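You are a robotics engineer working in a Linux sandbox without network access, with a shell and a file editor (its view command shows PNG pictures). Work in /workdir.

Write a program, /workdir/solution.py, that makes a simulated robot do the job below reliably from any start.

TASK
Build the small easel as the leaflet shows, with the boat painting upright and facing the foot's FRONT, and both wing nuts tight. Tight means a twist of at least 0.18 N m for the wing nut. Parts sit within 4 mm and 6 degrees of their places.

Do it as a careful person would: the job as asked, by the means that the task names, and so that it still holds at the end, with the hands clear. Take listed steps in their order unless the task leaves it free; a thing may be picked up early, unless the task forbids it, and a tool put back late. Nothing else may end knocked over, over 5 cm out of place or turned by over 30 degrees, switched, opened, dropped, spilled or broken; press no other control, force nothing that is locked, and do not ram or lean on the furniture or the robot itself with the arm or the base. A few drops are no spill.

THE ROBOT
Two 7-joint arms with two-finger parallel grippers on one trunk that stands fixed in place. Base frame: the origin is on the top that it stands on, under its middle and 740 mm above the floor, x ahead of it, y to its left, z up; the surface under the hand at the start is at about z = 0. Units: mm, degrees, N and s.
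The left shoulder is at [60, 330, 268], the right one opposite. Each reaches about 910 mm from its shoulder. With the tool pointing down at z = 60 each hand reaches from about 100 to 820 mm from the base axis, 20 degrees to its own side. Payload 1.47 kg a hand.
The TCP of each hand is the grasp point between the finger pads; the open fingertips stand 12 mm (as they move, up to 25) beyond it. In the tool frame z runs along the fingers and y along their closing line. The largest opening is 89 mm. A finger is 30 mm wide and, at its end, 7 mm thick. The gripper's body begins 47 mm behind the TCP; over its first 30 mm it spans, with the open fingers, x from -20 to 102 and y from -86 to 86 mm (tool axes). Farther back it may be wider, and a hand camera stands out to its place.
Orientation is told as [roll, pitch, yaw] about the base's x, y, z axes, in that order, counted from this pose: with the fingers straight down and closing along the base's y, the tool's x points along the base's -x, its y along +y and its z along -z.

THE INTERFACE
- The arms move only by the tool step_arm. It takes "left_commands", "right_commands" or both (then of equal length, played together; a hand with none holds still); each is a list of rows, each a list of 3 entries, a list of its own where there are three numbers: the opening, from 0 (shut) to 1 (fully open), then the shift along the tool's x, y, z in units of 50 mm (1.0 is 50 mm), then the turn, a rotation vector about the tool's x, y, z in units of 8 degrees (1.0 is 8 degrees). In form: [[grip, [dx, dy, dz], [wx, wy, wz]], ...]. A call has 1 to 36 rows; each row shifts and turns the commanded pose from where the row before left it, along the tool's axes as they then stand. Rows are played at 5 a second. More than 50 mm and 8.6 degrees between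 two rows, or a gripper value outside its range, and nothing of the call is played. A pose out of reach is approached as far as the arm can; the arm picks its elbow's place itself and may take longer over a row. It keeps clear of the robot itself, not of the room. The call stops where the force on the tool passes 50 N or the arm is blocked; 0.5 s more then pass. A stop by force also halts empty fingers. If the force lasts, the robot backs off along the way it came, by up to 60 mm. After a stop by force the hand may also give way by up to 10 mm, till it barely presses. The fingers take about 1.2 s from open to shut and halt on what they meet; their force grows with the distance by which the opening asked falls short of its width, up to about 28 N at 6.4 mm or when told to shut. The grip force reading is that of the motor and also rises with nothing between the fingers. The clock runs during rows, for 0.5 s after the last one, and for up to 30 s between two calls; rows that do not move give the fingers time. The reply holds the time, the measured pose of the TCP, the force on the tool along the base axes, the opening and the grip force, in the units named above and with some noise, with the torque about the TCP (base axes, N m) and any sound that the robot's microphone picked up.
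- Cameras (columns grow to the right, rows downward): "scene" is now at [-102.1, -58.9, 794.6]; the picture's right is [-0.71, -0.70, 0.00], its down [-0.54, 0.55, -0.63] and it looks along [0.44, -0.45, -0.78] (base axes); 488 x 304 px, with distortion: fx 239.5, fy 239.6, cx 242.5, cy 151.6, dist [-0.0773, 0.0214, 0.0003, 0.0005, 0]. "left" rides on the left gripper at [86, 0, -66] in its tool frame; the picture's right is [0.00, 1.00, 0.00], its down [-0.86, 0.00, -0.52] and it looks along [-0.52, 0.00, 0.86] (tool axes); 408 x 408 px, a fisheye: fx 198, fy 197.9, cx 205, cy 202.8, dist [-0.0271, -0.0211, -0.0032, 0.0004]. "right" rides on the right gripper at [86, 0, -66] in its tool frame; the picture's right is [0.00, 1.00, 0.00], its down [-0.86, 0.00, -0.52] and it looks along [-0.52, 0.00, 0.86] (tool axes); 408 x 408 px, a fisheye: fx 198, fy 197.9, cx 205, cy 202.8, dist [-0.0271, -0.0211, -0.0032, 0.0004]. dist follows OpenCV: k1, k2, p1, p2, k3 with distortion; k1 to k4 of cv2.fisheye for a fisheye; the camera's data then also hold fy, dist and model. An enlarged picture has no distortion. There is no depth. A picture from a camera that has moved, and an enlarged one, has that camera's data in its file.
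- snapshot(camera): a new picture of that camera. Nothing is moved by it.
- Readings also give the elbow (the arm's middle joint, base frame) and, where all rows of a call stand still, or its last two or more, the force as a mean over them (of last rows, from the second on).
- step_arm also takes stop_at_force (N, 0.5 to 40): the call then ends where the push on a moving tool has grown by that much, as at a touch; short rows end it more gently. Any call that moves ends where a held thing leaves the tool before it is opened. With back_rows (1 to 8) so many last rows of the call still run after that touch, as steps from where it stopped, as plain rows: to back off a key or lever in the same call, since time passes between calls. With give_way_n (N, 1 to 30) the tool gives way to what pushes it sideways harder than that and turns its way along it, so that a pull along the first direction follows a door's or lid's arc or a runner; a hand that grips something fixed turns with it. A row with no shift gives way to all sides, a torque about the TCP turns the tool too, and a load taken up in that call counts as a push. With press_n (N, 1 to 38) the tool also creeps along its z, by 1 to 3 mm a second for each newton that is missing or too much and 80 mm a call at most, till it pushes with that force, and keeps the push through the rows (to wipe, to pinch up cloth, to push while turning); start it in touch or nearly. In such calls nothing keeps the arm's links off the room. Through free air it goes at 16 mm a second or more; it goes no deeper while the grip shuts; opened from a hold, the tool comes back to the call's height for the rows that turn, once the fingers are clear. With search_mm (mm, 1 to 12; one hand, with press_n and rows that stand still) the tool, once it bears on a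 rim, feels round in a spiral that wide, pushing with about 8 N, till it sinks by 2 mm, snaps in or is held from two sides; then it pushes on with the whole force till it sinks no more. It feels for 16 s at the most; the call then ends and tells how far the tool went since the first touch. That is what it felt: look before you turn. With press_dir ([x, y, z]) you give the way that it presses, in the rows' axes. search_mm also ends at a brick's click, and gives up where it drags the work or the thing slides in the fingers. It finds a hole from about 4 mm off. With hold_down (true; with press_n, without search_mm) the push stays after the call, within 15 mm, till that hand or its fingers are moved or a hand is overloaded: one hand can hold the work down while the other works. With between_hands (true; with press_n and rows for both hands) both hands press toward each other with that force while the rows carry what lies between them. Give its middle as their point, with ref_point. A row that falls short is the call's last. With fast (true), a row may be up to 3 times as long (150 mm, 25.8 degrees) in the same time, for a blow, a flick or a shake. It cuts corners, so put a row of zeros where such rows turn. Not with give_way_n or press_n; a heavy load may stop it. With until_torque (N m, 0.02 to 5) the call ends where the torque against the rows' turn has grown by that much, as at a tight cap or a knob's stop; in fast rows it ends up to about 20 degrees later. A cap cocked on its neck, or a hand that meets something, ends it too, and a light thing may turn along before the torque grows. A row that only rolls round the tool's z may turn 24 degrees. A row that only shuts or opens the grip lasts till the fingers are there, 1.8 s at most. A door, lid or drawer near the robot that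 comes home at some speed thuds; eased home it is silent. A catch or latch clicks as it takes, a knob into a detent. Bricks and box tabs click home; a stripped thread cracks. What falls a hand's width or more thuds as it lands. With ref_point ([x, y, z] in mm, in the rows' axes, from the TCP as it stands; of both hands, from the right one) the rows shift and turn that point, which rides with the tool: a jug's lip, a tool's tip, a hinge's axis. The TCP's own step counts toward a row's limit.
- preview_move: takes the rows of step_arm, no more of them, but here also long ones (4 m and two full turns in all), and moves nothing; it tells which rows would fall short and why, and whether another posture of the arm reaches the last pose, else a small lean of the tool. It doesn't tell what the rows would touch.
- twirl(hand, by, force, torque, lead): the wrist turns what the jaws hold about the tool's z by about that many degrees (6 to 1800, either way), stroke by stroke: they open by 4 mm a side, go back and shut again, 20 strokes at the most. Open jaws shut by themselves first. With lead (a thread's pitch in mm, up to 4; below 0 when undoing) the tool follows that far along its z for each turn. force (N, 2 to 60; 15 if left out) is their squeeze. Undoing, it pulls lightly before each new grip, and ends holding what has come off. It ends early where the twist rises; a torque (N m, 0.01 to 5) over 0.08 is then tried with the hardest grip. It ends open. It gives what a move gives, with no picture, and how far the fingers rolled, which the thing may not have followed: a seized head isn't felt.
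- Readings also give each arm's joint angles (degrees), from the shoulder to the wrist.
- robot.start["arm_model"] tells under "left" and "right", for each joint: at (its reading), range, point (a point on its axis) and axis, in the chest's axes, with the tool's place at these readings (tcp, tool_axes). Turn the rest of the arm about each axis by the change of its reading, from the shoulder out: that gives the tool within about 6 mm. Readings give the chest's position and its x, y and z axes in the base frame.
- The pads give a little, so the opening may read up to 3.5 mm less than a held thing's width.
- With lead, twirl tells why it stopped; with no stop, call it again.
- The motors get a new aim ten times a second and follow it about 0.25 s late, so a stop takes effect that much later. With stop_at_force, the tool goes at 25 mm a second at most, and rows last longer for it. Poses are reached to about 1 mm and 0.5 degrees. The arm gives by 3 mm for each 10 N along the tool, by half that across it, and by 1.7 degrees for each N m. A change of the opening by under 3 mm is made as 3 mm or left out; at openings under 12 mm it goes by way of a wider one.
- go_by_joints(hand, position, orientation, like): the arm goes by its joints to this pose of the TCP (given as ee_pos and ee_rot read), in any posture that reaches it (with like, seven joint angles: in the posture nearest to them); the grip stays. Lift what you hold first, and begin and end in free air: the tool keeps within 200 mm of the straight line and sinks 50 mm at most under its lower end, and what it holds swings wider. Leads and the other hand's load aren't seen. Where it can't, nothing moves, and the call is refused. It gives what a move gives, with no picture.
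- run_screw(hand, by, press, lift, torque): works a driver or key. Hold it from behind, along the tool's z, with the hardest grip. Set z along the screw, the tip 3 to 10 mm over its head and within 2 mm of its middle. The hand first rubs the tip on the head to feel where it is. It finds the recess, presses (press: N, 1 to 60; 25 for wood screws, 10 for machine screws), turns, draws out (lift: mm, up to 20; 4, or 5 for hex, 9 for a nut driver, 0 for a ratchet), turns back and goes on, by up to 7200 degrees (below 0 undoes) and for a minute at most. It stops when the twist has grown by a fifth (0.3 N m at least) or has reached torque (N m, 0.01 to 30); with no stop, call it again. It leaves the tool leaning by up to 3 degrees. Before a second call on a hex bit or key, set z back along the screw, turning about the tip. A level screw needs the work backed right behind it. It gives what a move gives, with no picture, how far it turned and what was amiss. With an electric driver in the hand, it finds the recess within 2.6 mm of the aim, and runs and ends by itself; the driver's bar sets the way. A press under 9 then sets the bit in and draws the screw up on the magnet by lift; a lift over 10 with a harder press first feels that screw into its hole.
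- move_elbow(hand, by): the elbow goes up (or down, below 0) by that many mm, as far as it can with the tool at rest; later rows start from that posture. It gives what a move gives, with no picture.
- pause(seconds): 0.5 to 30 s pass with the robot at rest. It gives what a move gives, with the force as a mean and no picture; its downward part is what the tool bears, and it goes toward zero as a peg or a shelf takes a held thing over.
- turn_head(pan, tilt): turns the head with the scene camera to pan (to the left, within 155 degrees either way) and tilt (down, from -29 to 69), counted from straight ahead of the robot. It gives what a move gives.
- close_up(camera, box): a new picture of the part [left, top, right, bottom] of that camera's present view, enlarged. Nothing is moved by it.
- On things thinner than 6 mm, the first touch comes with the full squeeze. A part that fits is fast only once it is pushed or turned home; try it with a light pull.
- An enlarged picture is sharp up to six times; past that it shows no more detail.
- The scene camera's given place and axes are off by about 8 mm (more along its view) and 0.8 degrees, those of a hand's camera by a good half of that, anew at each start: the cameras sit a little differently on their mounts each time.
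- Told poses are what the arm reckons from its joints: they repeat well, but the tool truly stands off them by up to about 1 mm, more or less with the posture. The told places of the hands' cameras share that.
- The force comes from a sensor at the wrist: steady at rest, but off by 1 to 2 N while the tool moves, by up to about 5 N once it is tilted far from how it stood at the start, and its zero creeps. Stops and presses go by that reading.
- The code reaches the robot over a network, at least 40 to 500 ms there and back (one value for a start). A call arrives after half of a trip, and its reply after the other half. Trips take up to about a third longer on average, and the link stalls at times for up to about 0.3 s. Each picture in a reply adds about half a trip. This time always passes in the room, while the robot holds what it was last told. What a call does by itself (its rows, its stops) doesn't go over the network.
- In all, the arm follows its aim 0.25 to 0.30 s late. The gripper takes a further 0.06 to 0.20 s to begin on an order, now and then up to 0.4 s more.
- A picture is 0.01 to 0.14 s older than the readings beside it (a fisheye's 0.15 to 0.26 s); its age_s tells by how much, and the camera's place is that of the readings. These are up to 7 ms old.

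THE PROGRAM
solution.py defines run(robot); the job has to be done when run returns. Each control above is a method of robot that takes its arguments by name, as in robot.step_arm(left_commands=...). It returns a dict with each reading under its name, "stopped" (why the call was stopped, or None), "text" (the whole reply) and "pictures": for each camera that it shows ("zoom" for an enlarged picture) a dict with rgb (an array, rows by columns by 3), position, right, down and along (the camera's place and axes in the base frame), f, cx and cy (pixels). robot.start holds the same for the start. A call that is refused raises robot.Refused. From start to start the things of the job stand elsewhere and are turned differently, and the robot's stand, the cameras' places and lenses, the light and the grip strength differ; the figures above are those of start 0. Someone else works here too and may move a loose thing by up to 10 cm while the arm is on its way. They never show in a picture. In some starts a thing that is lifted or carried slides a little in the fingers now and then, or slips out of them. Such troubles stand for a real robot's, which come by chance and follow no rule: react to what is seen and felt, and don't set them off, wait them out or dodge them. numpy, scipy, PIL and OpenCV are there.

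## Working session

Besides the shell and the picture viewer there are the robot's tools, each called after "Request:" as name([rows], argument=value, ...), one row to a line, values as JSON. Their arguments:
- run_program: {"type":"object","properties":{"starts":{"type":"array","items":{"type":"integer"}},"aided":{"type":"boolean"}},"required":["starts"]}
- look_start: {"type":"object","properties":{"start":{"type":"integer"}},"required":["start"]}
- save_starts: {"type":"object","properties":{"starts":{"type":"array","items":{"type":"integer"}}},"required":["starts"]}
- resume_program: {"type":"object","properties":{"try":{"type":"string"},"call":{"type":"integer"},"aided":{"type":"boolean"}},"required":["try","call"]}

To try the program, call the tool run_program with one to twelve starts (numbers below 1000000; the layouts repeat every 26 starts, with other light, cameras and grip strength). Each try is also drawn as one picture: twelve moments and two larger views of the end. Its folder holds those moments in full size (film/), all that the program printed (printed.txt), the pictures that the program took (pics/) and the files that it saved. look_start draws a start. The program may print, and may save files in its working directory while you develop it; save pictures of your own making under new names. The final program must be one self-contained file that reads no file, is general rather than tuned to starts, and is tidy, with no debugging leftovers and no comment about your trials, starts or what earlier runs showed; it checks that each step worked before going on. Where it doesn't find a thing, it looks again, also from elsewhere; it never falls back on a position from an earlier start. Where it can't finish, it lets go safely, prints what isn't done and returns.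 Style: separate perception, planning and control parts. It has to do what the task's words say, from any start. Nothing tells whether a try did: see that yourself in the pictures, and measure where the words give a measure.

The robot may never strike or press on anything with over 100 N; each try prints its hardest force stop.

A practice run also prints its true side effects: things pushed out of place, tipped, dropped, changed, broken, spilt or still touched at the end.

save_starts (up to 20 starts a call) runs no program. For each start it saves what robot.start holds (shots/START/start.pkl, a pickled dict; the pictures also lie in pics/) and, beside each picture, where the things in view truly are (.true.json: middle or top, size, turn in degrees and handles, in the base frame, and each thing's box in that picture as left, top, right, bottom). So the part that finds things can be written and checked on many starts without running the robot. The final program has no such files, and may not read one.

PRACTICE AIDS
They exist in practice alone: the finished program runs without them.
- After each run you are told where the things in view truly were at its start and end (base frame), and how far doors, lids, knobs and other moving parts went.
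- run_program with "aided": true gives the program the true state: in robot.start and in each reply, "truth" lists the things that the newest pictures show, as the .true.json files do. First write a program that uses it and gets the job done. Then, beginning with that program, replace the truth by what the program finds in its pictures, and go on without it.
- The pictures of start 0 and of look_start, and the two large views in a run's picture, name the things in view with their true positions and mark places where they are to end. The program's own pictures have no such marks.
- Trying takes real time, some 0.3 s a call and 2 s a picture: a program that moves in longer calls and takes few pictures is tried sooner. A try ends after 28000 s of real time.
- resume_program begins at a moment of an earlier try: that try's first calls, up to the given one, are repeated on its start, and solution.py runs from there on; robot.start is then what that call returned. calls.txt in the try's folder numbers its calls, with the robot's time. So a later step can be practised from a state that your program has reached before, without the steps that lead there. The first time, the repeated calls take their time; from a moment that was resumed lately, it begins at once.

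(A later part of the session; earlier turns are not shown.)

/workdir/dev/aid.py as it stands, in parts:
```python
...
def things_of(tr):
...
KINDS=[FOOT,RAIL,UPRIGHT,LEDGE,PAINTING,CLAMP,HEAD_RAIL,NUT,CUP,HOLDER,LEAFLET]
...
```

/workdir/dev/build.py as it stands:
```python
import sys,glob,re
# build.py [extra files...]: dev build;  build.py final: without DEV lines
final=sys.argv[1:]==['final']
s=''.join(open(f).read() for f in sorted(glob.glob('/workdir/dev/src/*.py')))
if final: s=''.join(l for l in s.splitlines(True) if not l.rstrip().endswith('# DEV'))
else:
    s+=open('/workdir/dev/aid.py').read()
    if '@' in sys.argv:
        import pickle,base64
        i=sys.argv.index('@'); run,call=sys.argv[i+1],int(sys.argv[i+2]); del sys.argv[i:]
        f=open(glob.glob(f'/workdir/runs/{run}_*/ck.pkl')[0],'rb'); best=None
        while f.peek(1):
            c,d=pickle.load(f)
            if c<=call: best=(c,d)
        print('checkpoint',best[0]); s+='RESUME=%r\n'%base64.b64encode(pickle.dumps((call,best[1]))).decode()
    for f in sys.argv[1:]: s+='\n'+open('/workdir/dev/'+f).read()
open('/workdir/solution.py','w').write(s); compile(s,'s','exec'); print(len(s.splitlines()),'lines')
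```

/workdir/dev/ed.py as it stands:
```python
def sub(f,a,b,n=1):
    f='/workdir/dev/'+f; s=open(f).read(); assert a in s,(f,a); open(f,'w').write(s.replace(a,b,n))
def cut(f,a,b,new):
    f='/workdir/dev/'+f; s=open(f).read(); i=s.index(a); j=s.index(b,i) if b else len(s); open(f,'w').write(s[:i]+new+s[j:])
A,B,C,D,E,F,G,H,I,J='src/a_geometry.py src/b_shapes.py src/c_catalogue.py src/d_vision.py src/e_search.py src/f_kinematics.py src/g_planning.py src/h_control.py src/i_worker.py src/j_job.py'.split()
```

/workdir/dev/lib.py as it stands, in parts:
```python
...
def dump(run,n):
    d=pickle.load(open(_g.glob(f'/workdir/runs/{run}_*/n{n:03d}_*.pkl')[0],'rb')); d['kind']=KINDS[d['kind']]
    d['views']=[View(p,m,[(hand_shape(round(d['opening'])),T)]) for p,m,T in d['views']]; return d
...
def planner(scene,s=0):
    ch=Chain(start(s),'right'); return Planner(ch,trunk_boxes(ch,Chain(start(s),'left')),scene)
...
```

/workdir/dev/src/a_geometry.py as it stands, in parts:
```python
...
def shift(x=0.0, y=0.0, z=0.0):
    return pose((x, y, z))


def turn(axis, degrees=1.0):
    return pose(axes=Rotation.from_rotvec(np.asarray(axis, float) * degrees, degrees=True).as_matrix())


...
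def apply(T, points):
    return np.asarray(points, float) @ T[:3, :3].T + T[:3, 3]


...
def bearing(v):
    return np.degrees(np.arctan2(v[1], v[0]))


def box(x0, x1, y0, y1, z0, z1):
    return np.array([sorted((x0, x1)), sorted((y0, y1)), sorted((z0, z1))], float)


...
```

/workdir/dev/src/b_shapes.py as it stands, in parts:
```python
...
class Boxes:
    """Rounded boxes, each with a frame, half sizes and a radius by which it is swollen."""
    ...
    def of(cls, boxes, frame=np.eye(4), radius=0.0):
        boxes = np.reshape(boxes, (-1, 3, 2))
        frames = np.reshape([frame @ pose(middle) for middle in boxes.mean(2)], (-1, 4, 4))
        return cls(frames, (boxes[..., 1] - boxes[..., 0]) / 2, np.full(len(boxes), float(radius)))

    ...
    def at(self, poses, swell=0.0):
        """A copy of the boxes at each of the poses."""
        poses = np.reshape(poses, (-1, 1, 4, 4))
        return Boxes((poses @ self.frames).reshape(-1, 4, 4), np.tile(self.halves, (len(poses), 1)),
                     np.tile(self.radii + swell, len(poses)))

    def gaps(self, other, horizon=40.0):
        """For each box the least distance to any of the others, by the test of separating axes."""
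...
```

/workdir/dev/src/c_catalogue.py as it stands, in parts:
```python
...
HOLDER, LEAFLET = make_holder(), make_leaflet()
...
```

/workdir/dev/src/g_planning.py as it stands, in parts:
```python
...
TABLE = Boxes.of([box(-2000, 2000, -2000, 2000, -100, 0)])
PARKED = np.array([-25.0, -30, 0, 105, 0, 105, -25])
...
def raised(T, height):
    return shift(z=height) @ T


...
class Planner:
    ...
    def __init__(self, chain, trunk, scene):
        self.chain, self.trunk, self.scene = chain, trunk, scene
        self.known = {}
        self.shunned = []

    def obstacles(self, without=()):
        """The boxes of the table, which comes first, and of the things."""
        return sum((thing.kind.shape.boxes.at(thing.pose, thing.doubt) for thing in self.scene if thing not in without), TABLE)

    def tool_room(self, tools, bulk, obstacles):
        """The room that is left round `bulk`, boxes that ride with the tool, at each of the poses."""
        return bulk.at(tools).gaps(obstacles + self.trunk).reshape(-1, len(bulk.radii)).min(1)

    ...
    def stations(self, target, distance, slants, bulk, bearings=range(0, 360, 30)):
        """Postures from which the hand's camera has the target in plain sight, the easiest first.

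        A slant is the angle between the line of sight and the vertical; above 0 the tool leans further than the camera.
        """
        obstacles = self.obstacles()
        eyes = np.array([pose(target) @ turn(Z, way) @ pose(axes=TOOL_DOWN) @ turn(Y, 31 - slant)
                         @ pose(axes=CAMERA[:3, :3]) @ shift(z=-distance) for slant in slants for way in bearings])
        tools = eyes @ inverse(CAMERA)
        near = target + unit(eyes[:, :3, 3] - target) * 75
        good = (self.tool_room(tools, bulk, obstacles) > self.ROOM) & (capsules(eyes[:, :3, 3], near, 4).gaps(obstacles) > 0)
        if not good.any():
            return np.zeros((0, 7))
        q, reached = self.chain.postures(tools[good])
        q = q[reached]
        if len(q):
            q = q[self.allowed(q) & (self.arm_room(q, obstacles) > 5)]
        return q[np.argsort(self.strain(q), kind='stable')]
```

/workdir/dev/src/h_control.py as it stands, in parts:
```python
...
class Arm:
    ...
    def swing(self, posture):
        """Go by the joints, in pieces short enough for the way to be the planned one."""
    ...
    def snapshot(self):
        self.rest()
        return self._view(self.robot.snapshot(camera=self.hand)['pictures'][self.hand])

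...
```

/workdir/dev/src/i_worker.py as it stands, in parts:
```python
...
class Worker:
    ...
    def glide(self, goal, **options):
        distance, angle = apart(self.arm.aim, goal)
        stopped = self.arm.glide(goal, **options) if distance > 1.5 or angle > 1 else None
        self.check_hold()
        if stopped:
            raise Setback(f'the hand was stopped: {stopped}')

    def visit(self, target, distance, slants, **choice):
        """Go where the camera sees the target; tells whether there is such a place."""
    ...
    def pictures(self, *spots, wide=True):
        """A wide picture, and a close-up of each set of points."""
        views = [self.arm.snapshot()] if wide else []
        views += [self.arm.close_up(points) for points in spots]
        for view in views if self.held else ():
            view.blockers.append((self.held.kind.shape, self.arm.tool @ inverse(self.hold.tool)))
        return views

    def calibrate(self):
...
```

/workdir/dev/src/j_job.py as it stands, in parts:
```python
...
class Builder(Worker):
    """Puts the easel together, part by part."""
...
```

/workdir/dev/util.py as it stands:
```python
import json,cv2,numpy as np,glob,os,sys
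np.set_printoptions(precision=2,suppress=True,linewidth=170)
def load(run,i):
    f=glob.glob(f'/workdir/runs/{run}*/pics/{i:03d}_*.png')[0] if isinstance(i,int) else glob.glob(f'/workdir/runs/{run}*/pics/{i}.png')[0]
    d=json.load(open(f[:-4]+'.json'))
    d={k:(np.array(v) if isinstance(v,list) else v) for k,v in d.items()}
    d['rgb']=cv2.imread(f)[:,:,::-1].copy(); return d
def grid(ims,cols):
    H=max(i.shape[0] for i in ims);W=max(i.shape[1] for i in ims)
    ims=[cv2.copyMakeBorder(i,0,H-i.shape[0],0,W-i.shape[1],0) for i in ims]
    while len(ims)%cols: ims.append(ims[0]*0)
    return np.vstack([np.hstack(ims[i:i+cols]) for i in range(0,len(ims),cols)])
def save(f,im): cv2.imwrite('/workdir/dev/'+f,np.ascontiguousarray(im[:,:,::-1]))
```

Request:
run_program(starts=[6], aided=true)

```text
start 6: the program crashed; ended at 236 s after 146 calls; force stops 0; side effects: none; picture: runs/040_start6/film.png
truly, at the start (base frame, mm): easel foot middle [566.0, -290.0, 22.0], turned 128.0 degrees; notched back rail middle [521.0, -124.0, 13.0], turned -128.0 degrees; easel upright middle [685.0, -357.0, 7.0], turned 135.0 degrees; dipper cup middle [129.0, -125.0, 16.0], turned 137.0 degrees; easel upright middle [753.0, -435.0, 7.0], turned 121.0 degrees; dipper cup middle [205.0, -42.0, 16.0], turned -99.0 degrees; easel ledge middle [832.0, -495.0, 11.0], turned 41.0 degrees; small boat painting middle [318.0, -175.0, 68.0], turned 147.0 degrees; canvas clamp middle [486.0, -75.0, 11.0], turned -136.0 degrees; head rail middle [446.0, -5.0, 6.0], turned -152.0 degrees; wing nut middle [386.0, 94.0, 9.0], turned 62.0 degrees; wing nut middle [296.0, 26.0, 9.0], turned 45.0 degrees; leaflet middle [468.0, -502.0, 133.0], turned 133.0 degrees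; canvas holder middle [318.0, -175.0, 15.0], turned 147.0 degrees
truly, at the end (base frame, mm): easel foot middle [566.0, -290.0, 22.0], turned 128.0 degrees; notched back rail middle [523.0, -324.0, 17.0], turned 128.0 degrees; easel upright middle [684.0, -357.0, 7.0], turned 135.0 degrees; dipper cup middle [129.0, -125.0, 16.0], turned 137.0 degrees; easel upright middle [613.0, -342.0, 125.0], turned -52.0 degrees; dipper cup middle [205.0, -42.0, 16.0], turned -99.0 degrees; easel ledge middle [200.0, 125.0, 11.0], turned -180.0 degrees; small boat painting middle [318.0, -175.0, 68.0], turned 147.0 degrees; canvas clamp middle [486.0, -75.0, 11.0], turned -136.0 degrees; head rail middle [446.0, -5.0, 6.0], turned -152.0 degrees; wing nut middle [386.0, 94.0, 9.0], turned 62.0 degrees; wing nut middle [296.0, 26.0, 9.0], turned 45.0 degrees; leaflet middle [468.0, -502.0, 133.0], turned 133.0 degrees; canvas holder middle [318.0, -175.0, 15.0], turned 147.0 degrees
 n 49 [ 0.65  0.42 -0.85  0.05 -2.65  0.03]
    truth-fit [-0.11  1.04  0.92]
[92] down [ 0.23 -0.53  0.84 -0.05 -0.35  0.11] [-0.5  0.1  0.6] [-0.01 -0.05  0.  ] True
    [(0.98, 0.745, [0.4, 0.2, -0.2]), (0.98, 0.872, [0.1, 0.5, -1.2]), (1.0, 0.865, [0.1, 0.5, -1.2])]
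[93] SLID#8 back rail sup 0.98 n 51 [ 0.14 -0.05  0.49 -0.   -1.21 -0.03]
    truth-fit [-0.58  0.33 -0.44]
[95] done
[95] plan upright 1 2.27 42 [ -14.   40.    0.   94.   73.   32. -105.] [-10.   5.   0. 131.  73.  34.  71.]
[101] sight#9 upright sup 0.97 n 317 [ 2.39 -0.26 -0.01  0.   -0.   -0.28]
[107] sight#10 upright sup 0.93 n 143 [-0.55  0.22  0.01 -0.    0.    0.03]
[109] closed 20.0 [0.  0.7 0.4] [ 0.6   0.16 -0.12 -0.1  -0.    0.1 ]
[120] socket#11 foot sup 0.97 n 455 [ 1.21 -0.47  0.68 -0.19  0.04  0.13]
    [(1.0, 0.779, [0.0, 0.4, -0.0]), (1.0, 0.808, [-0.0, 0.7, -0.3]), (1.0, 0.812, [-0.5, 0.8, -0.1])]
[122] hold#12 upright sup 1.00 n 124 [ 0.01 -0.24  0.36  0.38 -0.05  0.02]
    truth-fit [ 0.89  0.61 -0.8 ]
[127] down [-0.39  0.55 -0.38  0.15  0.11 -0.01] [1.1 0.4 0. ] [-0.09  0.04 -0.06] True
    [(0.81, 0.594, [-0.0, -0.0, 0.0]), (0.82, 0.56, [-0.1, -1.1, 1.5]), (0.82, 0.577, [-1.1, -0.8, 1.9])]
[128] hold#13 upright sup 0.81 n 100 [-0.02  0.14 -0.05  0.01  0.03 -0.01]
    truth-fit [ 0.76  0.27 -0.31]
[130] done
[130] plan upright 4 6.49 42 [ -13.   26.    0.  114.   58.   35. -106.] [  5. -19.   0. 151.  93.  26.  66.]
[137] sight#14 upright sup 0.92 n 314 [ 1.49 -0.11  0.11  0.01 -0.01  0.44]
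[143] sight#15 upright sup 0.87 n 108 [-0.87 -0.7  -0.03  0.   -0.   -0.04]
[145] closed 20.0 [0.  0.4 0. ] [ 1.38 -0.21  0.49 -0.04  0.28 -0.08]
Traceback (most recent call last):
  File "solution.py", line 1907, in run
    b.build_in(kind); note("done")
    ~~~~~~~~~~^^^^^^
  File "solution.py", line 1751, in build_in
    self.take(transfer)
    ~~~~~~~~~^^^^^^^^^^
  File "solution.py", line 1617, in take
    self.glide(raised(self.arm.aim, 45), step=12)
    ~~~~~~~~~~^^^^^^^^^^^^^^^^^^^^^^^^^^^^^^^^^^^
  File "solution.py", line 1505, in glide
    self.check_hold()
    ~~~~~~~~~~~~~~~^^
  File "solution.py", line 1582, in check_hold
    raise Setback(f'the {self.held.kind.name} is not between the fingers')
<run_path>.Setback: the upright is not between the fingers
```

```bash
cd /workdir/runs/040_start6; head -24 printed.txt | cut -c1-170; cat ../../dev/tplan.out
```

```text
14 things
calib 7 [ 4.4  -4.47  2.34 -0.01  0.81  0.35  0.86  0.48 -0.04 -0.02 -0.12  0.13] [0.5 0.7 0.6 0.8 3.  0.6 1.5] [np.float64(0.89), np.float64(0.93), np.float64(0.97), np.
[34] move ledge False 3.89 [-21.  64.   0.  49.  32.  56. 103.]
[40] sight#1 ledge sup 0.84 n 853 [ 0.7   0.05 -0.29 -0.01  0.    0.2 ]
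[46] sight#2 ledge sup 0.90 n 277 [ 0.08  0.41  0.12  0.01 -0.02  0.11]
[48] closed 54.0 [-0.1  0.2  0.1] [-0.17 -0.04 -0.17  0.04 -0.09  0.11]
    [(0.88, 0.66, [-0.1, -0.0, 0.1]), (0.88, 0.667, [-0.1, -0.0, 0.1]), (0.88, 0.671, [-0.1, -0.0, 0.1])]
[54] hold#3 ledge sup 0.88 n 272 [-0.11  0.37 -0.05  0.01  0.06  0.1 ]
    truth-fit [ 0.71  0.47 -0.6 ]
[58] put [ 0.01 -0.43 -0.2  -0.1  -0.04  0.05] [ 0.4  0.1 -0.2]
[60] plan back rail 0.0 1.27 30 [ 24.  18.   0. 119.   0.  43. -28.] [  1.  12.   0. 129.  -0.  39.  53.]
[65] sight#4 back rail sup 0.99 n 202 [ 0.47  0.49 -0.23  0.01 -0.01  0.34]
[71] sight#5 back rail sup 1.00 n 102 [ 0.03 -0.43 -0.19 -0.02  0.01  0.09]
[73] closed 15.9 [-0.3 -0.1  0.2] [-0.19 -0.48 -0.13  0.2   0.    0.03]
[85] socket#6 foot sup 0.99 n 355 [-0.45 -0.07 -0.16  0.14  0.01 -0.07]
    [(0.89, 0.688, [1.0, 0.2, -0.3]), (0.94, 0.791, [0.6, -0.8, -2.6]), (0.94, 0.784, [0.9, -0.4, -2.0])]
[87] SLID#7 back rail sup 0.94 n 49 [ 0.65  0.42 -0.85  0.05 -2.65  0.03]
    truth-fit [-0.11  1.04  0.92]
[92] down [ 0.23 -0.53  0.84 -0.05 -0.35  0.11] [-0.5  0.1  0.6] [-0.01 -0.05  0.  ] True
    [(0.98, 0.745, [0.4, 0.2, -0.2]), (0.98, 0.872, [0.1, 0.5, -1.2]), (1.0, 0.865, [0.1, 0.5, -1.2])]
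[93] SLID#8 back rail sup 0.98 n 51 [ 0.14 -0.05  0.49 -0.   -1.21 -0.03]
    truth-fit [-0.58  0.33 -0.44]
[95] done
[95] plan upright 1 2.27 42 [ -14.   40.    0.   94.   73.   32. -105.] [-10.   5.   0. 131.  73.  34.  71.]
 0  back:0/1.8 upri:0/1.1 upri:0/1.8 ledg:0/0.9 pain:1/1.8 canv:0/0.5 head:0/0.2 wing:0/0.9 [wing:1/3.4] wing:0/0.6 dipp:1/1.4 dipp:1/2.0 32s
 1  back:0/0.1 upri:0/2.0 upri:0/2.9 ledg:0/1.0 pain:1/1.9 canv:1/4.2 head:0/0.2 wing:0/0.5 [wing:0/3.9] wing:0/0.4 dipp:1/1.3 dipp:1/1.4 24s
 2  back:0/0.2 upri:0/1.0 upri:0/2.0 ledg:0/1.1 pain:1/2.2 canv:0/0.1 head:0/0.2 wing:0/0.6 wing:0/0.9 dipp:1/1.3 dipp:1/1.4 28s
 3  back:0/0.1 upri:0/0.3 upri:0/0.4 [rake90:5.0] ledg:0/4.7 pain:1/1.8 canv:0/0.2 head:0/0.1 wing:0/0.7 wing:0/0.8 dipp:1/1.3 dipp:1/2.1 66s
 4  [ledg:2/3.4] [canv:0/5.2] back:1/2.7 upri:0/0.7 upri:0/1.5 ledg:0/2.2 pain:1/1.8 canv:0/1.6 head:0/0.1 wing:0/0.6 [wing:0/2.4] wing:0/0.9 dipp:1/1.3 dipp:2/3.0 53s
 5  [ledg:2/2.3] back:0/0.1 upri:0/0.3 upri:0/0.3 ledg:0/0.9 pain:1/1.4 canv:0/1.1 head:0/0.1 wing:0/0.5 wing:0/0.8 dipp:1/1.3 [foot40:2.4] dipp:1/1.9 62s
 6  [ledg:4/6.9] back:0/1.3 upri:1/2.3 upri:4/6.5 ledg:0/1.3 pain:1/1.6 canv:0/0.2 head:0/0.1 [wing:1/4.2] wing:0/0.2 [wing:1/4.2] wing:0/0.5 dipp:1/1.3 dipp:1/1.5 46s
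```

```bash
cd /workdir/dev; cat > /tmp/e.py <<'EOF'
import sys; sys.path.insert(0,'/workdir/dev')
from ed import *
sub(G,"        self.known = {}\n","        self.fog = Boxes.of([])\n        self.known = {}\n")
cut(G,"    def obstacles(","    def tool_room(",'''    def expect_unknown(self, height):
        """Keep off everything up to this height, all round the arm's pedestal, for what may stand there unseen."""
        sides = [shift(*self.chain.shoulder[:2]) @ turn(Z, angle) for angle in range(0, 360, 90)]
        self.fog = Boxes.of([box(180, 2000, -2000, 2000, 0, height)] if height else []).at(sides)

    def things(self, without=()):
        """The boxes of the table, which comes first, and of the things."""
        return sum((thing.kind.shape.boxes.at(thing.pose, thing.doubt) for thing in self.scene if thing not in without), TABLE)

    def obstacles(self, without=()):
        return self.things(without) + self.fog

''')
sub(G,"near, 4).gaps(obstacles) > 0)","near, 4).gaps(self.things()) > 0)")
EOF
python /tmp/e.py; cat > x8.py <<'EOF'
def run(robot):
    import pickle
    b=Builder(robot); arm=b.arm; L=b.idle; tr={}; out=dict(inner=[],outer=[],close=[])
    def add(r):
        for t in r.get('truth',[]): tr[(t['name'],round(t['centre'][0]/10),round(t['centre'][1]/10))]=t
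    def keep(v): return (v.picture,v.blockers[0][1])
    L.glide(raised(L.tool,60)); L.swing(PARKED); arm.glide(raised(arm.tool,40))
    b.planner.expect_unknown(275)
    for name,r,slant,bs in(('inner',450,-12,(-70,-35,0,35,65)),('outer',620,0,(58,33,8,-17,-42))):
        for a in bs:
            target=(arm.chain.shoulder+apply(turn(Z,a),r*X))*[1,1,0]
            ok=b.visit(target,500 if name=='inner' else 450,[slant],bearings=180+a+np.array([0,-20,20]))
            if ok: out[name].append(keep(arm.snapshot())); add(arm.readings)
            else: print('no',name,a)
    things=things_of(tr.values()); print(len(things))
    for t in sorted(things,key=lambda t:bearing(t.middle-arm.chain.shoulder)):
        if t.kind is HOLDER: continue
        if not b.visit(t.middle*[1,1,0],460,(-20,0,15)): print('no',t.kind.name); continue
        vs=b.pictures(apply(t.pose,t.kind.shape.corners)+0,wide=True) if t.kind is not LEAFLET else b.pictures()
        out['close'].append((KINDS.index(t.kind),t.pose,[keep(v) for v in vs]))
    b.planner.expect_unknown(0); b.scene+=things; b.calibrate()
    out['mount']=arm.mount; out['things']=[(KINDS.index(t.kind),t.pose) for t in things]; out['truth']=list(tr.values())
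    pickle.dump(out,open('survey.pkl','wb'))
EOF
python build.py x8.py; cat tplan.out | tail -n +8
```

```text
1933 lines
 7  [head:2/5.1] back:0/0.2 upri:0/1.5 upri:1/2.1 ledg:0/1.2 pain:1/1.6 canv:0/0.6 head:2/2.1 wing:0/0.7 [wing:0/3.1] wing:0/0.8 dipp:1/1.3 dipp:1/1.3 35s
 8  [rake90:6.3] back:0/0.6 upri:0/0.5 upri:FAIL ledg:0/1.2 pain:1/1.8 canv:0/0.2 head:0/0.2 wing:0/0.6 wing:0/0.6 dipp:1/1.3 dipp:1/1.7 61s
 9  [rake30:3.4] back:0/2.1 upri:0/0.5 upri:0/0.9 ledg:3/3.4 pain:1/2.2 canv:0/0.2 head:0/0.1 wing:0/0.4 wing:0/0.9 dipp:1/1.3 dipp:2/3.1 32s
10  [rake30:2.7] [ledg:2/2.3] [canv:2/6.0] back:0/0.1 upri:0/1.3 upri:0/3.4 ledg:0/1.1 pain:1/2.0 canv:1/1.4 head:0/0.1 wing:0/0.6 wing:0/0.7 dipp:1/1.3 dipp:1/1.4 58s
11  [rake30:2.7] [ledg:2/2.1] back:0/1.0 upri:0/1.8 upri:1/3.2 ledg:0/1.3 pain:1/1.4 canv:1/1.3 head:0/0.2 wing:0/0.3 wing:0/0.6 dipp:1/1.5 dipp:1/2.5 45s
12  [rake30:3.4] [canv:0/0.3] back:0/0.3 upri:0/2.4 upri:2/4.9 ledg:0/1.5 pain:1/1.4 canv:0/0.5 head:0/0.1 [wing:0/4.5] wing:0/0.1 [wing:2/3.7] wing:0/0.6 dipp:1/1.3 dipp:1/1.4 59s
13  [rake30:2.3] back:0/0.8 upri:0/0.3 upri:1/1.5 ledg:0/1.0 pain:1/2.2 canv:0/0.2 head:0/0.2 wing:0/0.5 wing:0/0.7 dipp:1/1.4 dipp:1/1.4 35s
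```

Request:
run_program(starts=[0,8], aided=true)

```text
start 0: the program ran to its end; ended at 145 s after 120 calls; force stops 0; side effects: none; picture: runs/041_start0/film.png
truly, at the start (base frame, mm): easel foot middle [441.0, -492.0, 22.0], turned 25.0 degrees; notched back rail middle [219.0, -142.0, 13.0], turned -179.0 degrees; easel upright middle [452.0, -644.0, 7.0], turned 94.0 degrees; dipper cup middle [225.0, -65.0, 16.0], turned 47.0 degrees; easel upright middle [368.0, -701.0, 7.0], turned 92.0 degrees; dipper cup middle [219.0, -243.0, 16.0], turned 154.0 degrees; easel ledge middle [424.0, -778.0, 11.0], turned -3.0 degrees; small boat painting middle [331.0, -249.0, 68.0], turned 95.0 degrees; canvas clamp middle [512.0, -327.0, 11.0], turned -177.0 degrees; head rail middle [493.0, -247.0, 6.0], turned 176.0 degrees; wing nut middle [590.0, -140.0, 9.0], turned 97.0 degrees; wing nut middle [497.0, -73.0, 11.0], turned 175.0 degrees; canvas holder middle [331.0, -249.0, 15.0], turned 95.0 degrees; leaflet middle [78.0, -636.0, 133.0], turned 84.0 degrees
truly, at the end (base frame, mm): easel foot middle [441.0, -492.0, 22.0], turned 25.0 degrees; notched back rail middle [219.0, -142.0, 13.0], turned -179.0 degrees; easel upright middle [452.0, -644.0, 7.0], turned 94.0 degrees; dipper cup middle [225.0, -65.0, 16.0], turned 47.0 degrees; easel upright middle [368.0, -701.0, 7.0], turned 92.0 degrees; dipper cup middle [219.0, -243.0, 16.0], turned 154.0 degrees; easel ledge middle [424.0, -778.0, 11.0], turned -3.0 degrees; small boat painting middle [331.0, -249.0, 68.0], turned 95.0 degrees; canvas clamp middle [512.0, -327.0, 11.0], turned -177.0 degrees; head rail middle [493.0, -247.0, 6.0], turned 176.0 degrees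; wing nut middle [590.0, -140.0, 9.0], turned 97.0 degrees; wing nut middle [497.0, -73.0, 11.0], turned 175.0 degrees; canvas holder middle [331.0, -249.0, 15.0], turned 95.0 degrees
14
calib 7 [-0.8   1.28 -4.53 -0.19  0.31  0.16 -0.62 -0.   -0.08 -0.06  0.03 -0.05] [0.6 0.3 0.7 0.5 0.4 0.4 0.4] [np.float64(0.96), np.float64(0.99), np.float64(0.99), np.float64(0.91), np.float64(0.96), np.float64(0.97), np.float64(0.94)]

start 8: the program ran to its end; ended at 132 s after 120 calls; force stops 0; side effects: none; picture: runs/041_start8/film.png
truly, at the start (base frame, mm): easel foot middle [575.0, -326.0, 22.0], turned 151.0 degrees; notched back rail middle [183.0, -9.0, 13.0], turned 150.0 degrees; easel upright middle [717.0, -394.0, 7.0], turned 137.0 degrees; dipper cup middle [129.0, -133.0, 16.0], turned 98.0 degrees; easel upright middle [731.0, -464.0, 7.0], turned 129.0 degrees; dipper cup middle [254.0, -152.0, 16.0], turned 127.0 degrees; easel ledge middle [829.0, -564.0, 11.0], turned 38.0 degrees; small boat painting middle [341.0, -256.0, 68.0], turned 129.0 degrees; canvas clamp middle [481.0, -163.0, 11.0], turned -134.0 degrees; head rail middle [388.0, -91.0, 6.0], turned -123.0 degrees; wing nut middle [287.0, 8.0, 11.0], turned -133.0 degrees; wing nut middle [364.0, -23.0, 11.0], turned -157.0 degrees; leaflet middle [382.0, -531.0, 133.0], turned 133.0 degrees; canvas holder middle [341.0, -256.0, 15.0], turned 129.0 degrees
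truly, at the end (base frame, mm): easel foot middle [575.0, -326.0, 22.0], turned 151.0 degrees; notched back rail middle [183.0, -9.0, 13.0], turned 150.0 degrees; easel upright middle [717.0, -394.0, 7.0], turned 137.0 degrees; dipper cup middle [129.0, -133.0, 16.0], turned 98.0 degrees; easel upright middle [731.0, -464.0, 7.0], turned 129.0 degrees; dipper cup middle [254.0, -152.0, 16.0], turned 127.0 degrees; easel ledge middle [829.0, -564.0, 11.0], turned 38.0 degrees; small boat painting middle [341.0, -256.0, 68.0], turned 129.0 degrees; canvas clamp middle [481.0, -163.0, 11.0], turned -134.0 degrees; head rail middle [388.0, -91.0, 6.0], turned -123.0 degrees; wing nut middle [287.0, 8.0, 11.0], turned -133.0 degrees; wing nut middle [364.0, -23.0, 11.0], turned -157.0 degrees; canvas holder middle [341.0, -256.0, 15.0], turned 129.0 degrees; leaflet middle [382.0, -531.0, 133.0], turned 133.0 degrees
14
calib 7 [-0.11  5.6  -0.17  0.28  0.18  0.03  1.34  0.   -0.05  0.02 -0.07  0.03] [0.7 0.6 0.5 0.6 0.4 0.6 0.8] [np.float64(0.91), np.float64(0.94), np.float64(0.99), np.float64(0.96), np.float64(0.97), np.float64(0.9), np.float64(0.97)]
```

```bash
cd /workdir/dev; ls; wc -l src/*; cat tplan.out | tail -40; cat build.py; cat lib.py
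```

```text
aid.py
base.py
build.py
d2.py
d3.py
d4.py
dims.py
ed.py
kin0.py
lay.png
layouts.py
lib.py
lib0.py
m.png
m2.png
models0.py
mont.py
o2.py
ortho.py
pre.py
src
t.py
t2.py
tb.py
tgap.py
tk.py
tplan.out
tplan.py
tr.py
util.py
x1.py
x2.py
x3.py
x4.py
x5.py
x6.py
x7.py
x8.py
   91 src/a_geometry.py
  180 src/b_shapes.py
  271 src/c_catalogue.py
  239 src/d_vision.py
  107 src/f_kinematics.py
  450 src/g_planning.py
  137 src/h_control.py
  209 src/i_worker.py
  148 src/j_job.py
 1832 total
 0  back:0/1.8 upri:0/1.1 upri:0/1.8 ledg:0/0.9 pain:1/1.8 canv:0/0.5 head:0/0.2 wing:0/0.9 [wing:1/3.4] wing:0/0.6 dipp:1/1.4 dipp:1/2.0 32s
 1  back:0/0.1 upri:0/2.0 upri:0/2.9 ledg:0/1.0 pain:1/1.9 canv:1/4.2 head:0/0.2 wing:0/0.5 [wing:0/3.9] wing:0/0.4 dipp:1/1.3 dipp:1/1.4 24s
 2  back:0/0.2 upri:0/1.0 upri:0/2.0 ledg:0/1.1 pain:1/2.2 canv:0/0.1 head:0/0.2 wing:0/0.6 wing:0/0.9 dipp:1/1.3 dipp:1/1.4 28s
 3  back:0/0.1 upri:0/0.3 upri:0/0.4 [rake90:5.0] ledg:0/4.7 pain:1/1.8 canv:0/0.2 head:0/0.1 wing:0/0.7 wing:0/0.8 dipp:1/1.3 dipp:1/2.1 66s
 4  [ledg:2/3.4] [canv:0/5.2] back:1/2.7 upri:0/0.7 upri:0/1.5 ledg:0/2.2 pain:1/1.8 canv:0/1.6 head:0/0.1 wing:0/0.6 [wing:0/2.4] wing:0/0.9 dipp:1/1.3 dipp:2/3.0 53s
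 5  [ledg:2/2.3] back:0/0.1 upri:0/0.3 upri:0/0.3 ledg:0/0.9 pain:1/1.4 canv:0/1.1 head:0/0.1 wing:0/0.5 wing:0/0.8 dipp:1/1.3 [foot40:2.4] dipp:1/1.9 62s
 6  [ledg:4/6.9] back:0/1.3 upri:1/2.3 upri:4/6.5 ledg:0/1.3 pain:1/1.6 canv:0/0.2 head:0/0.1 [wing:1/4.2] wing:0/0.2 [wing:1/4.2] wing:0/0.5 dipp:1/1.3 dipp:1/1.5 46s
 7  [head:2/5.1] back:0/0.2 upri:0/1.5 upri:1/2.1 ledg:0/1.2 pain:1/1.6 canv:0/0.6 head:2/2.1 wing:0/0.7 [wing:0/3.1] wing:0/0.8 dipp:1/1.3 dipp:1/1.3 35s
 8  [rake90:6.3] back:0/0.6 upri:0/0.5 upri:FAIL ledg:0/1.2 pain:1/1.8 canv:0/0.2 head:0/0.2 wing:0/0.6 wing:0/0.6 dipp:1/1.3 dipp:1/1.7 61s
 9  [rake30:3.4] back:0/2.1 upri:0/0.5 upri:0/0.9 ledg:3/3.4 pain:1/2.2 canv:0/0.2 head:0/0.1 wing:0/0.4 wing:0/0.9 dipp:1/1.3 dipp:2/3.1 32s
10  [rake30:2.7] [ledg:2/2.3] [canv:2/6.0] back:0/0.1 upri:0/1.3 upri:0/3.4 ledg:0/1.1 pain:1/2.0 canv:1/1.4 head:0/0.1 wing:0/0.6 wing:0/0.7 dipp:1/1.3 dipp:1/1.4 58s
11  [rake30:2.7] [ledg:2/2.1] back:0/1.0 upri:0/1.8 upri:1/3.2 ledg:0/1.3 pain:1/1.4 canv:1/1.3 head:0/0.2 wing:0/0.3 wing:0/0.6 dipp:1/1.5 dipp:1/2.5 45s
12  [rake30:3.4] [canv:0/0.3] back:0/0.3 upri:0/2.4 upri:2/4.9 ledg:0/1.5 pain:1/1.4 canv:0/0.5 head:0/0.1 [wing:0/4.5] wing:0/0.1 [wing:2/3.7] wing:0/0.6 dipp:1/1.3 dipp:1/1.4 59s
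13  [rake30:2.3] back:0/0.8 upri:0/0.3 upri:1/1.5 ledg:0/1.0 pain:1/2.2 canv:0/0.2 head:0/0.2 wing:0/0.5 wing:0/0.7 dipp:1/1.4 dipp:1/1.4 35s
14  [ledg:1/1.6] back:0/0.1 upri:0/0.3 upri:0/1.3 ledg:0/2.9 pain:1/2.0 canv:0/0.4 head:0/0.1 wing:0/0.9 wing:0/1.1 dipp:1/1.6 dipp:1/3.6 34s
15  [rake60:4.7] back:0/0.1 upri:0/0.9 upri:1/1.8 ledg:0/2.3 pain:1/1.9 canv:0/0.1 head:0/0.2 wing:0/0.4 [wing:1/3.2] wing:0/0.8 dipp:1/1.3 dipp:1/1.4 40s
16  back:0/0.2 upri:0/1.5 upri:0/3.8 [rake120:7.0] ledg:0/0.9 pain:1/1.7 canv:2/3.3 head:0/2.0 [wing:0/3.4] wing:0/0.2 [wing:1/4.1] wing:0/0.8 dipp:1/1.3 dipp:1/1.4 78s
17  [head:0/0.2] back:0/0.1 upri:0/0.4 upri:0/0.4 ledg:0/1.4 pain:1/1.5 canv:0/2.8 head:0/1.1 wing:0/0.4 [wing:0/1.6] wing:0/0.6 dipp:1/1.3 dipp:1/1.9 50s
import sys,glob,re
# build.py [extra files...]: dev build;  build.py final: without DEV lines
final=sys.argv[1:]==['final']
s=''.join(open(f).read() for f in sorted(glob.glob('/workdir/dev/src/*.py')))
if final: s=''.join(l for l in s.splitlines(True) if not l.rstrip().endswith('# DEV'))
else:
    s+=open('/workdir/dev/aid.py').read()
    if '@' in sys.argv:
        import pickle,base64
        i=sys.argv.index('@'); run,call=sys.argv[i+1],int(sys.argv[i+2]); del sys.argv[i:]
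        f=open(glob.glob(f'/workdir/runs/{run}_*/ck.pkl')[0],'rb'); best=None
        while f.peek(1):
            c,d=pickle.load(f)
            if c<=call: best=(c,d)
        print('checkpoint',best[0]); s+='RESUME=%r\n'%base64.b64encode(pickle.dumps((call,best[1]))).decode()
    for f in sys.argv[1:]: s+='\n'+open('/workdir/dev/'+f).read()
open('/workdir/solution.py','w').write(s); compile(s,'s','exec'); print(len(s.splitlines()),'lines')
import glob as _g
for _f in sorted(_g.glob('/workdir/dev/src/*.py')): exec(compile(open(_f).read(),_f,'exec'))
exec(open('/workdir/dev/aid.py').read())
from util import *
import pickle,time
from layouts import truth
def dump(run,n):
    d=pickle.load(open(_g.glob(f'/workdir/runs/{run}_*/n{n:03d}_*.pkl')[0],'rb')); d['kind']=KINDS[d['kind']]
    d['views']=[View(p,m,[(hand_shape(round(d['opening'])),T)]) for p,m,T in d['views']]; return d
def start(s): return pickle.load(open(f'/workdir/shots/{s}/start.pkl','rb'))
def worst(pl,tools,bulk,without):
    b=bulk.at(tools); out=[]
    for t in pl.scene:
        if t in without: continue
        g=b.gaps(t.kind.shape.boxes.at(t.pose,t.doubt)); out.append((round(g.min(),1),t.kind.name,int(g.argmin()%len(bulk.radii))))
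    for o,n in((pl.trunk,'trunk'),(TABLE,'table')): g=b.gaps(o); out.append((round(g.min(),1),n,int(g.argmin()%len(bulk.radii))))
    return [(float(a),b,c) for a,b,c in sorted(out)[:2]]
def planner(scene,s=0):
    ch=Chain(start(s),'right'); return Planner(ch,trunk_boxes(ch,Chain(start(s),'left')),scene)
def setup(s):
    scene=Scene(things_of(truth(s)))
    for t in scene: t.doubt=5 if t.kind is LEAFLET else 1
    return scene,planner(scene,s)
def whypick(pl,th,grasps,n=8):
    ob=pl.obstacles([th]); k=0
    for g in sorted(grasps,key=lambda g:g.cost):
        tool=th.pose@g.tool
        if tool[2,2]>-.4: continue
        p=pl.picking(tool,ob,g.width); Q,ok=pl.chain.postures(tool)
        print('  pick %.1f'%g.cost,g.tool[:3,3].round(),'lean %.0f'%np.degrees(np.arcsin(tool[2,0])),p and round(p[2],1),worst(pl,line(raised(tool,55),tool),hand_boxes(g.width+6),[th]),Q[0,0].round(),ok[0,0],pl.arm_room(Q[0,:1],ob).round())
        k+=1
        if k>=n: break
def upto(s,n):
    scene,pl=setup(s); foot=scene.foot
    for kind in LEAFLET_STEPS[:n]:
        th=max(scene.loose(kind),key=lambda t:t.pose[2,2]); th.place=scene.free_places(kind)[0]; th.pose=foot.pose@th.place
    return scene,pl
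def topview(scene,extra=(),k=.45,title=''):
    im=np.full((int(950*k),int(1300*k),3),255,np.uint8); P=lambda p:np.c_[(330-p[:,1])*k,(900-p[:,0])*k].astype(np.int32)
    for r in(300,500,700): cv2.circle(im,tuple(P(np.array([[60,-330]]))[0].tolist()),int(r*k),(220,220,220))
    for t in scene:
        for s in t.kind.shape.solids: cv2.polylines(im,[cv2.convexHull(P(apply(t.pose,s)))],True,(0,0,0),1,cv2.LINE_AA)
    for b,c in extra:
        for F,h in zip(b.frames,b.halves): cv2.polylines(im,[cv2.convexHull(P(apply(F,box_corners(np.c_[-h,h]))))],True,c,1,cv2.LINE_AA)
    cv2.putText(im,title,(5,20),0,.6,(0,0,0)); return im
def ck(run,call=1e9):
    f=open(_g.glob(f'/workdir/runs/{run}_*/ck.pkl')[0],'rb'); best=None
    while f.peek(1):
        c,d=pickle.load(f)
        if c<=call: best=d
    scene=Scene(Thing(KINDS[k],T,dd,None if p is None else KINDS[k].places[p]) for k,T,dd,p in best['things'])
    return scene,planner(scene),best
```

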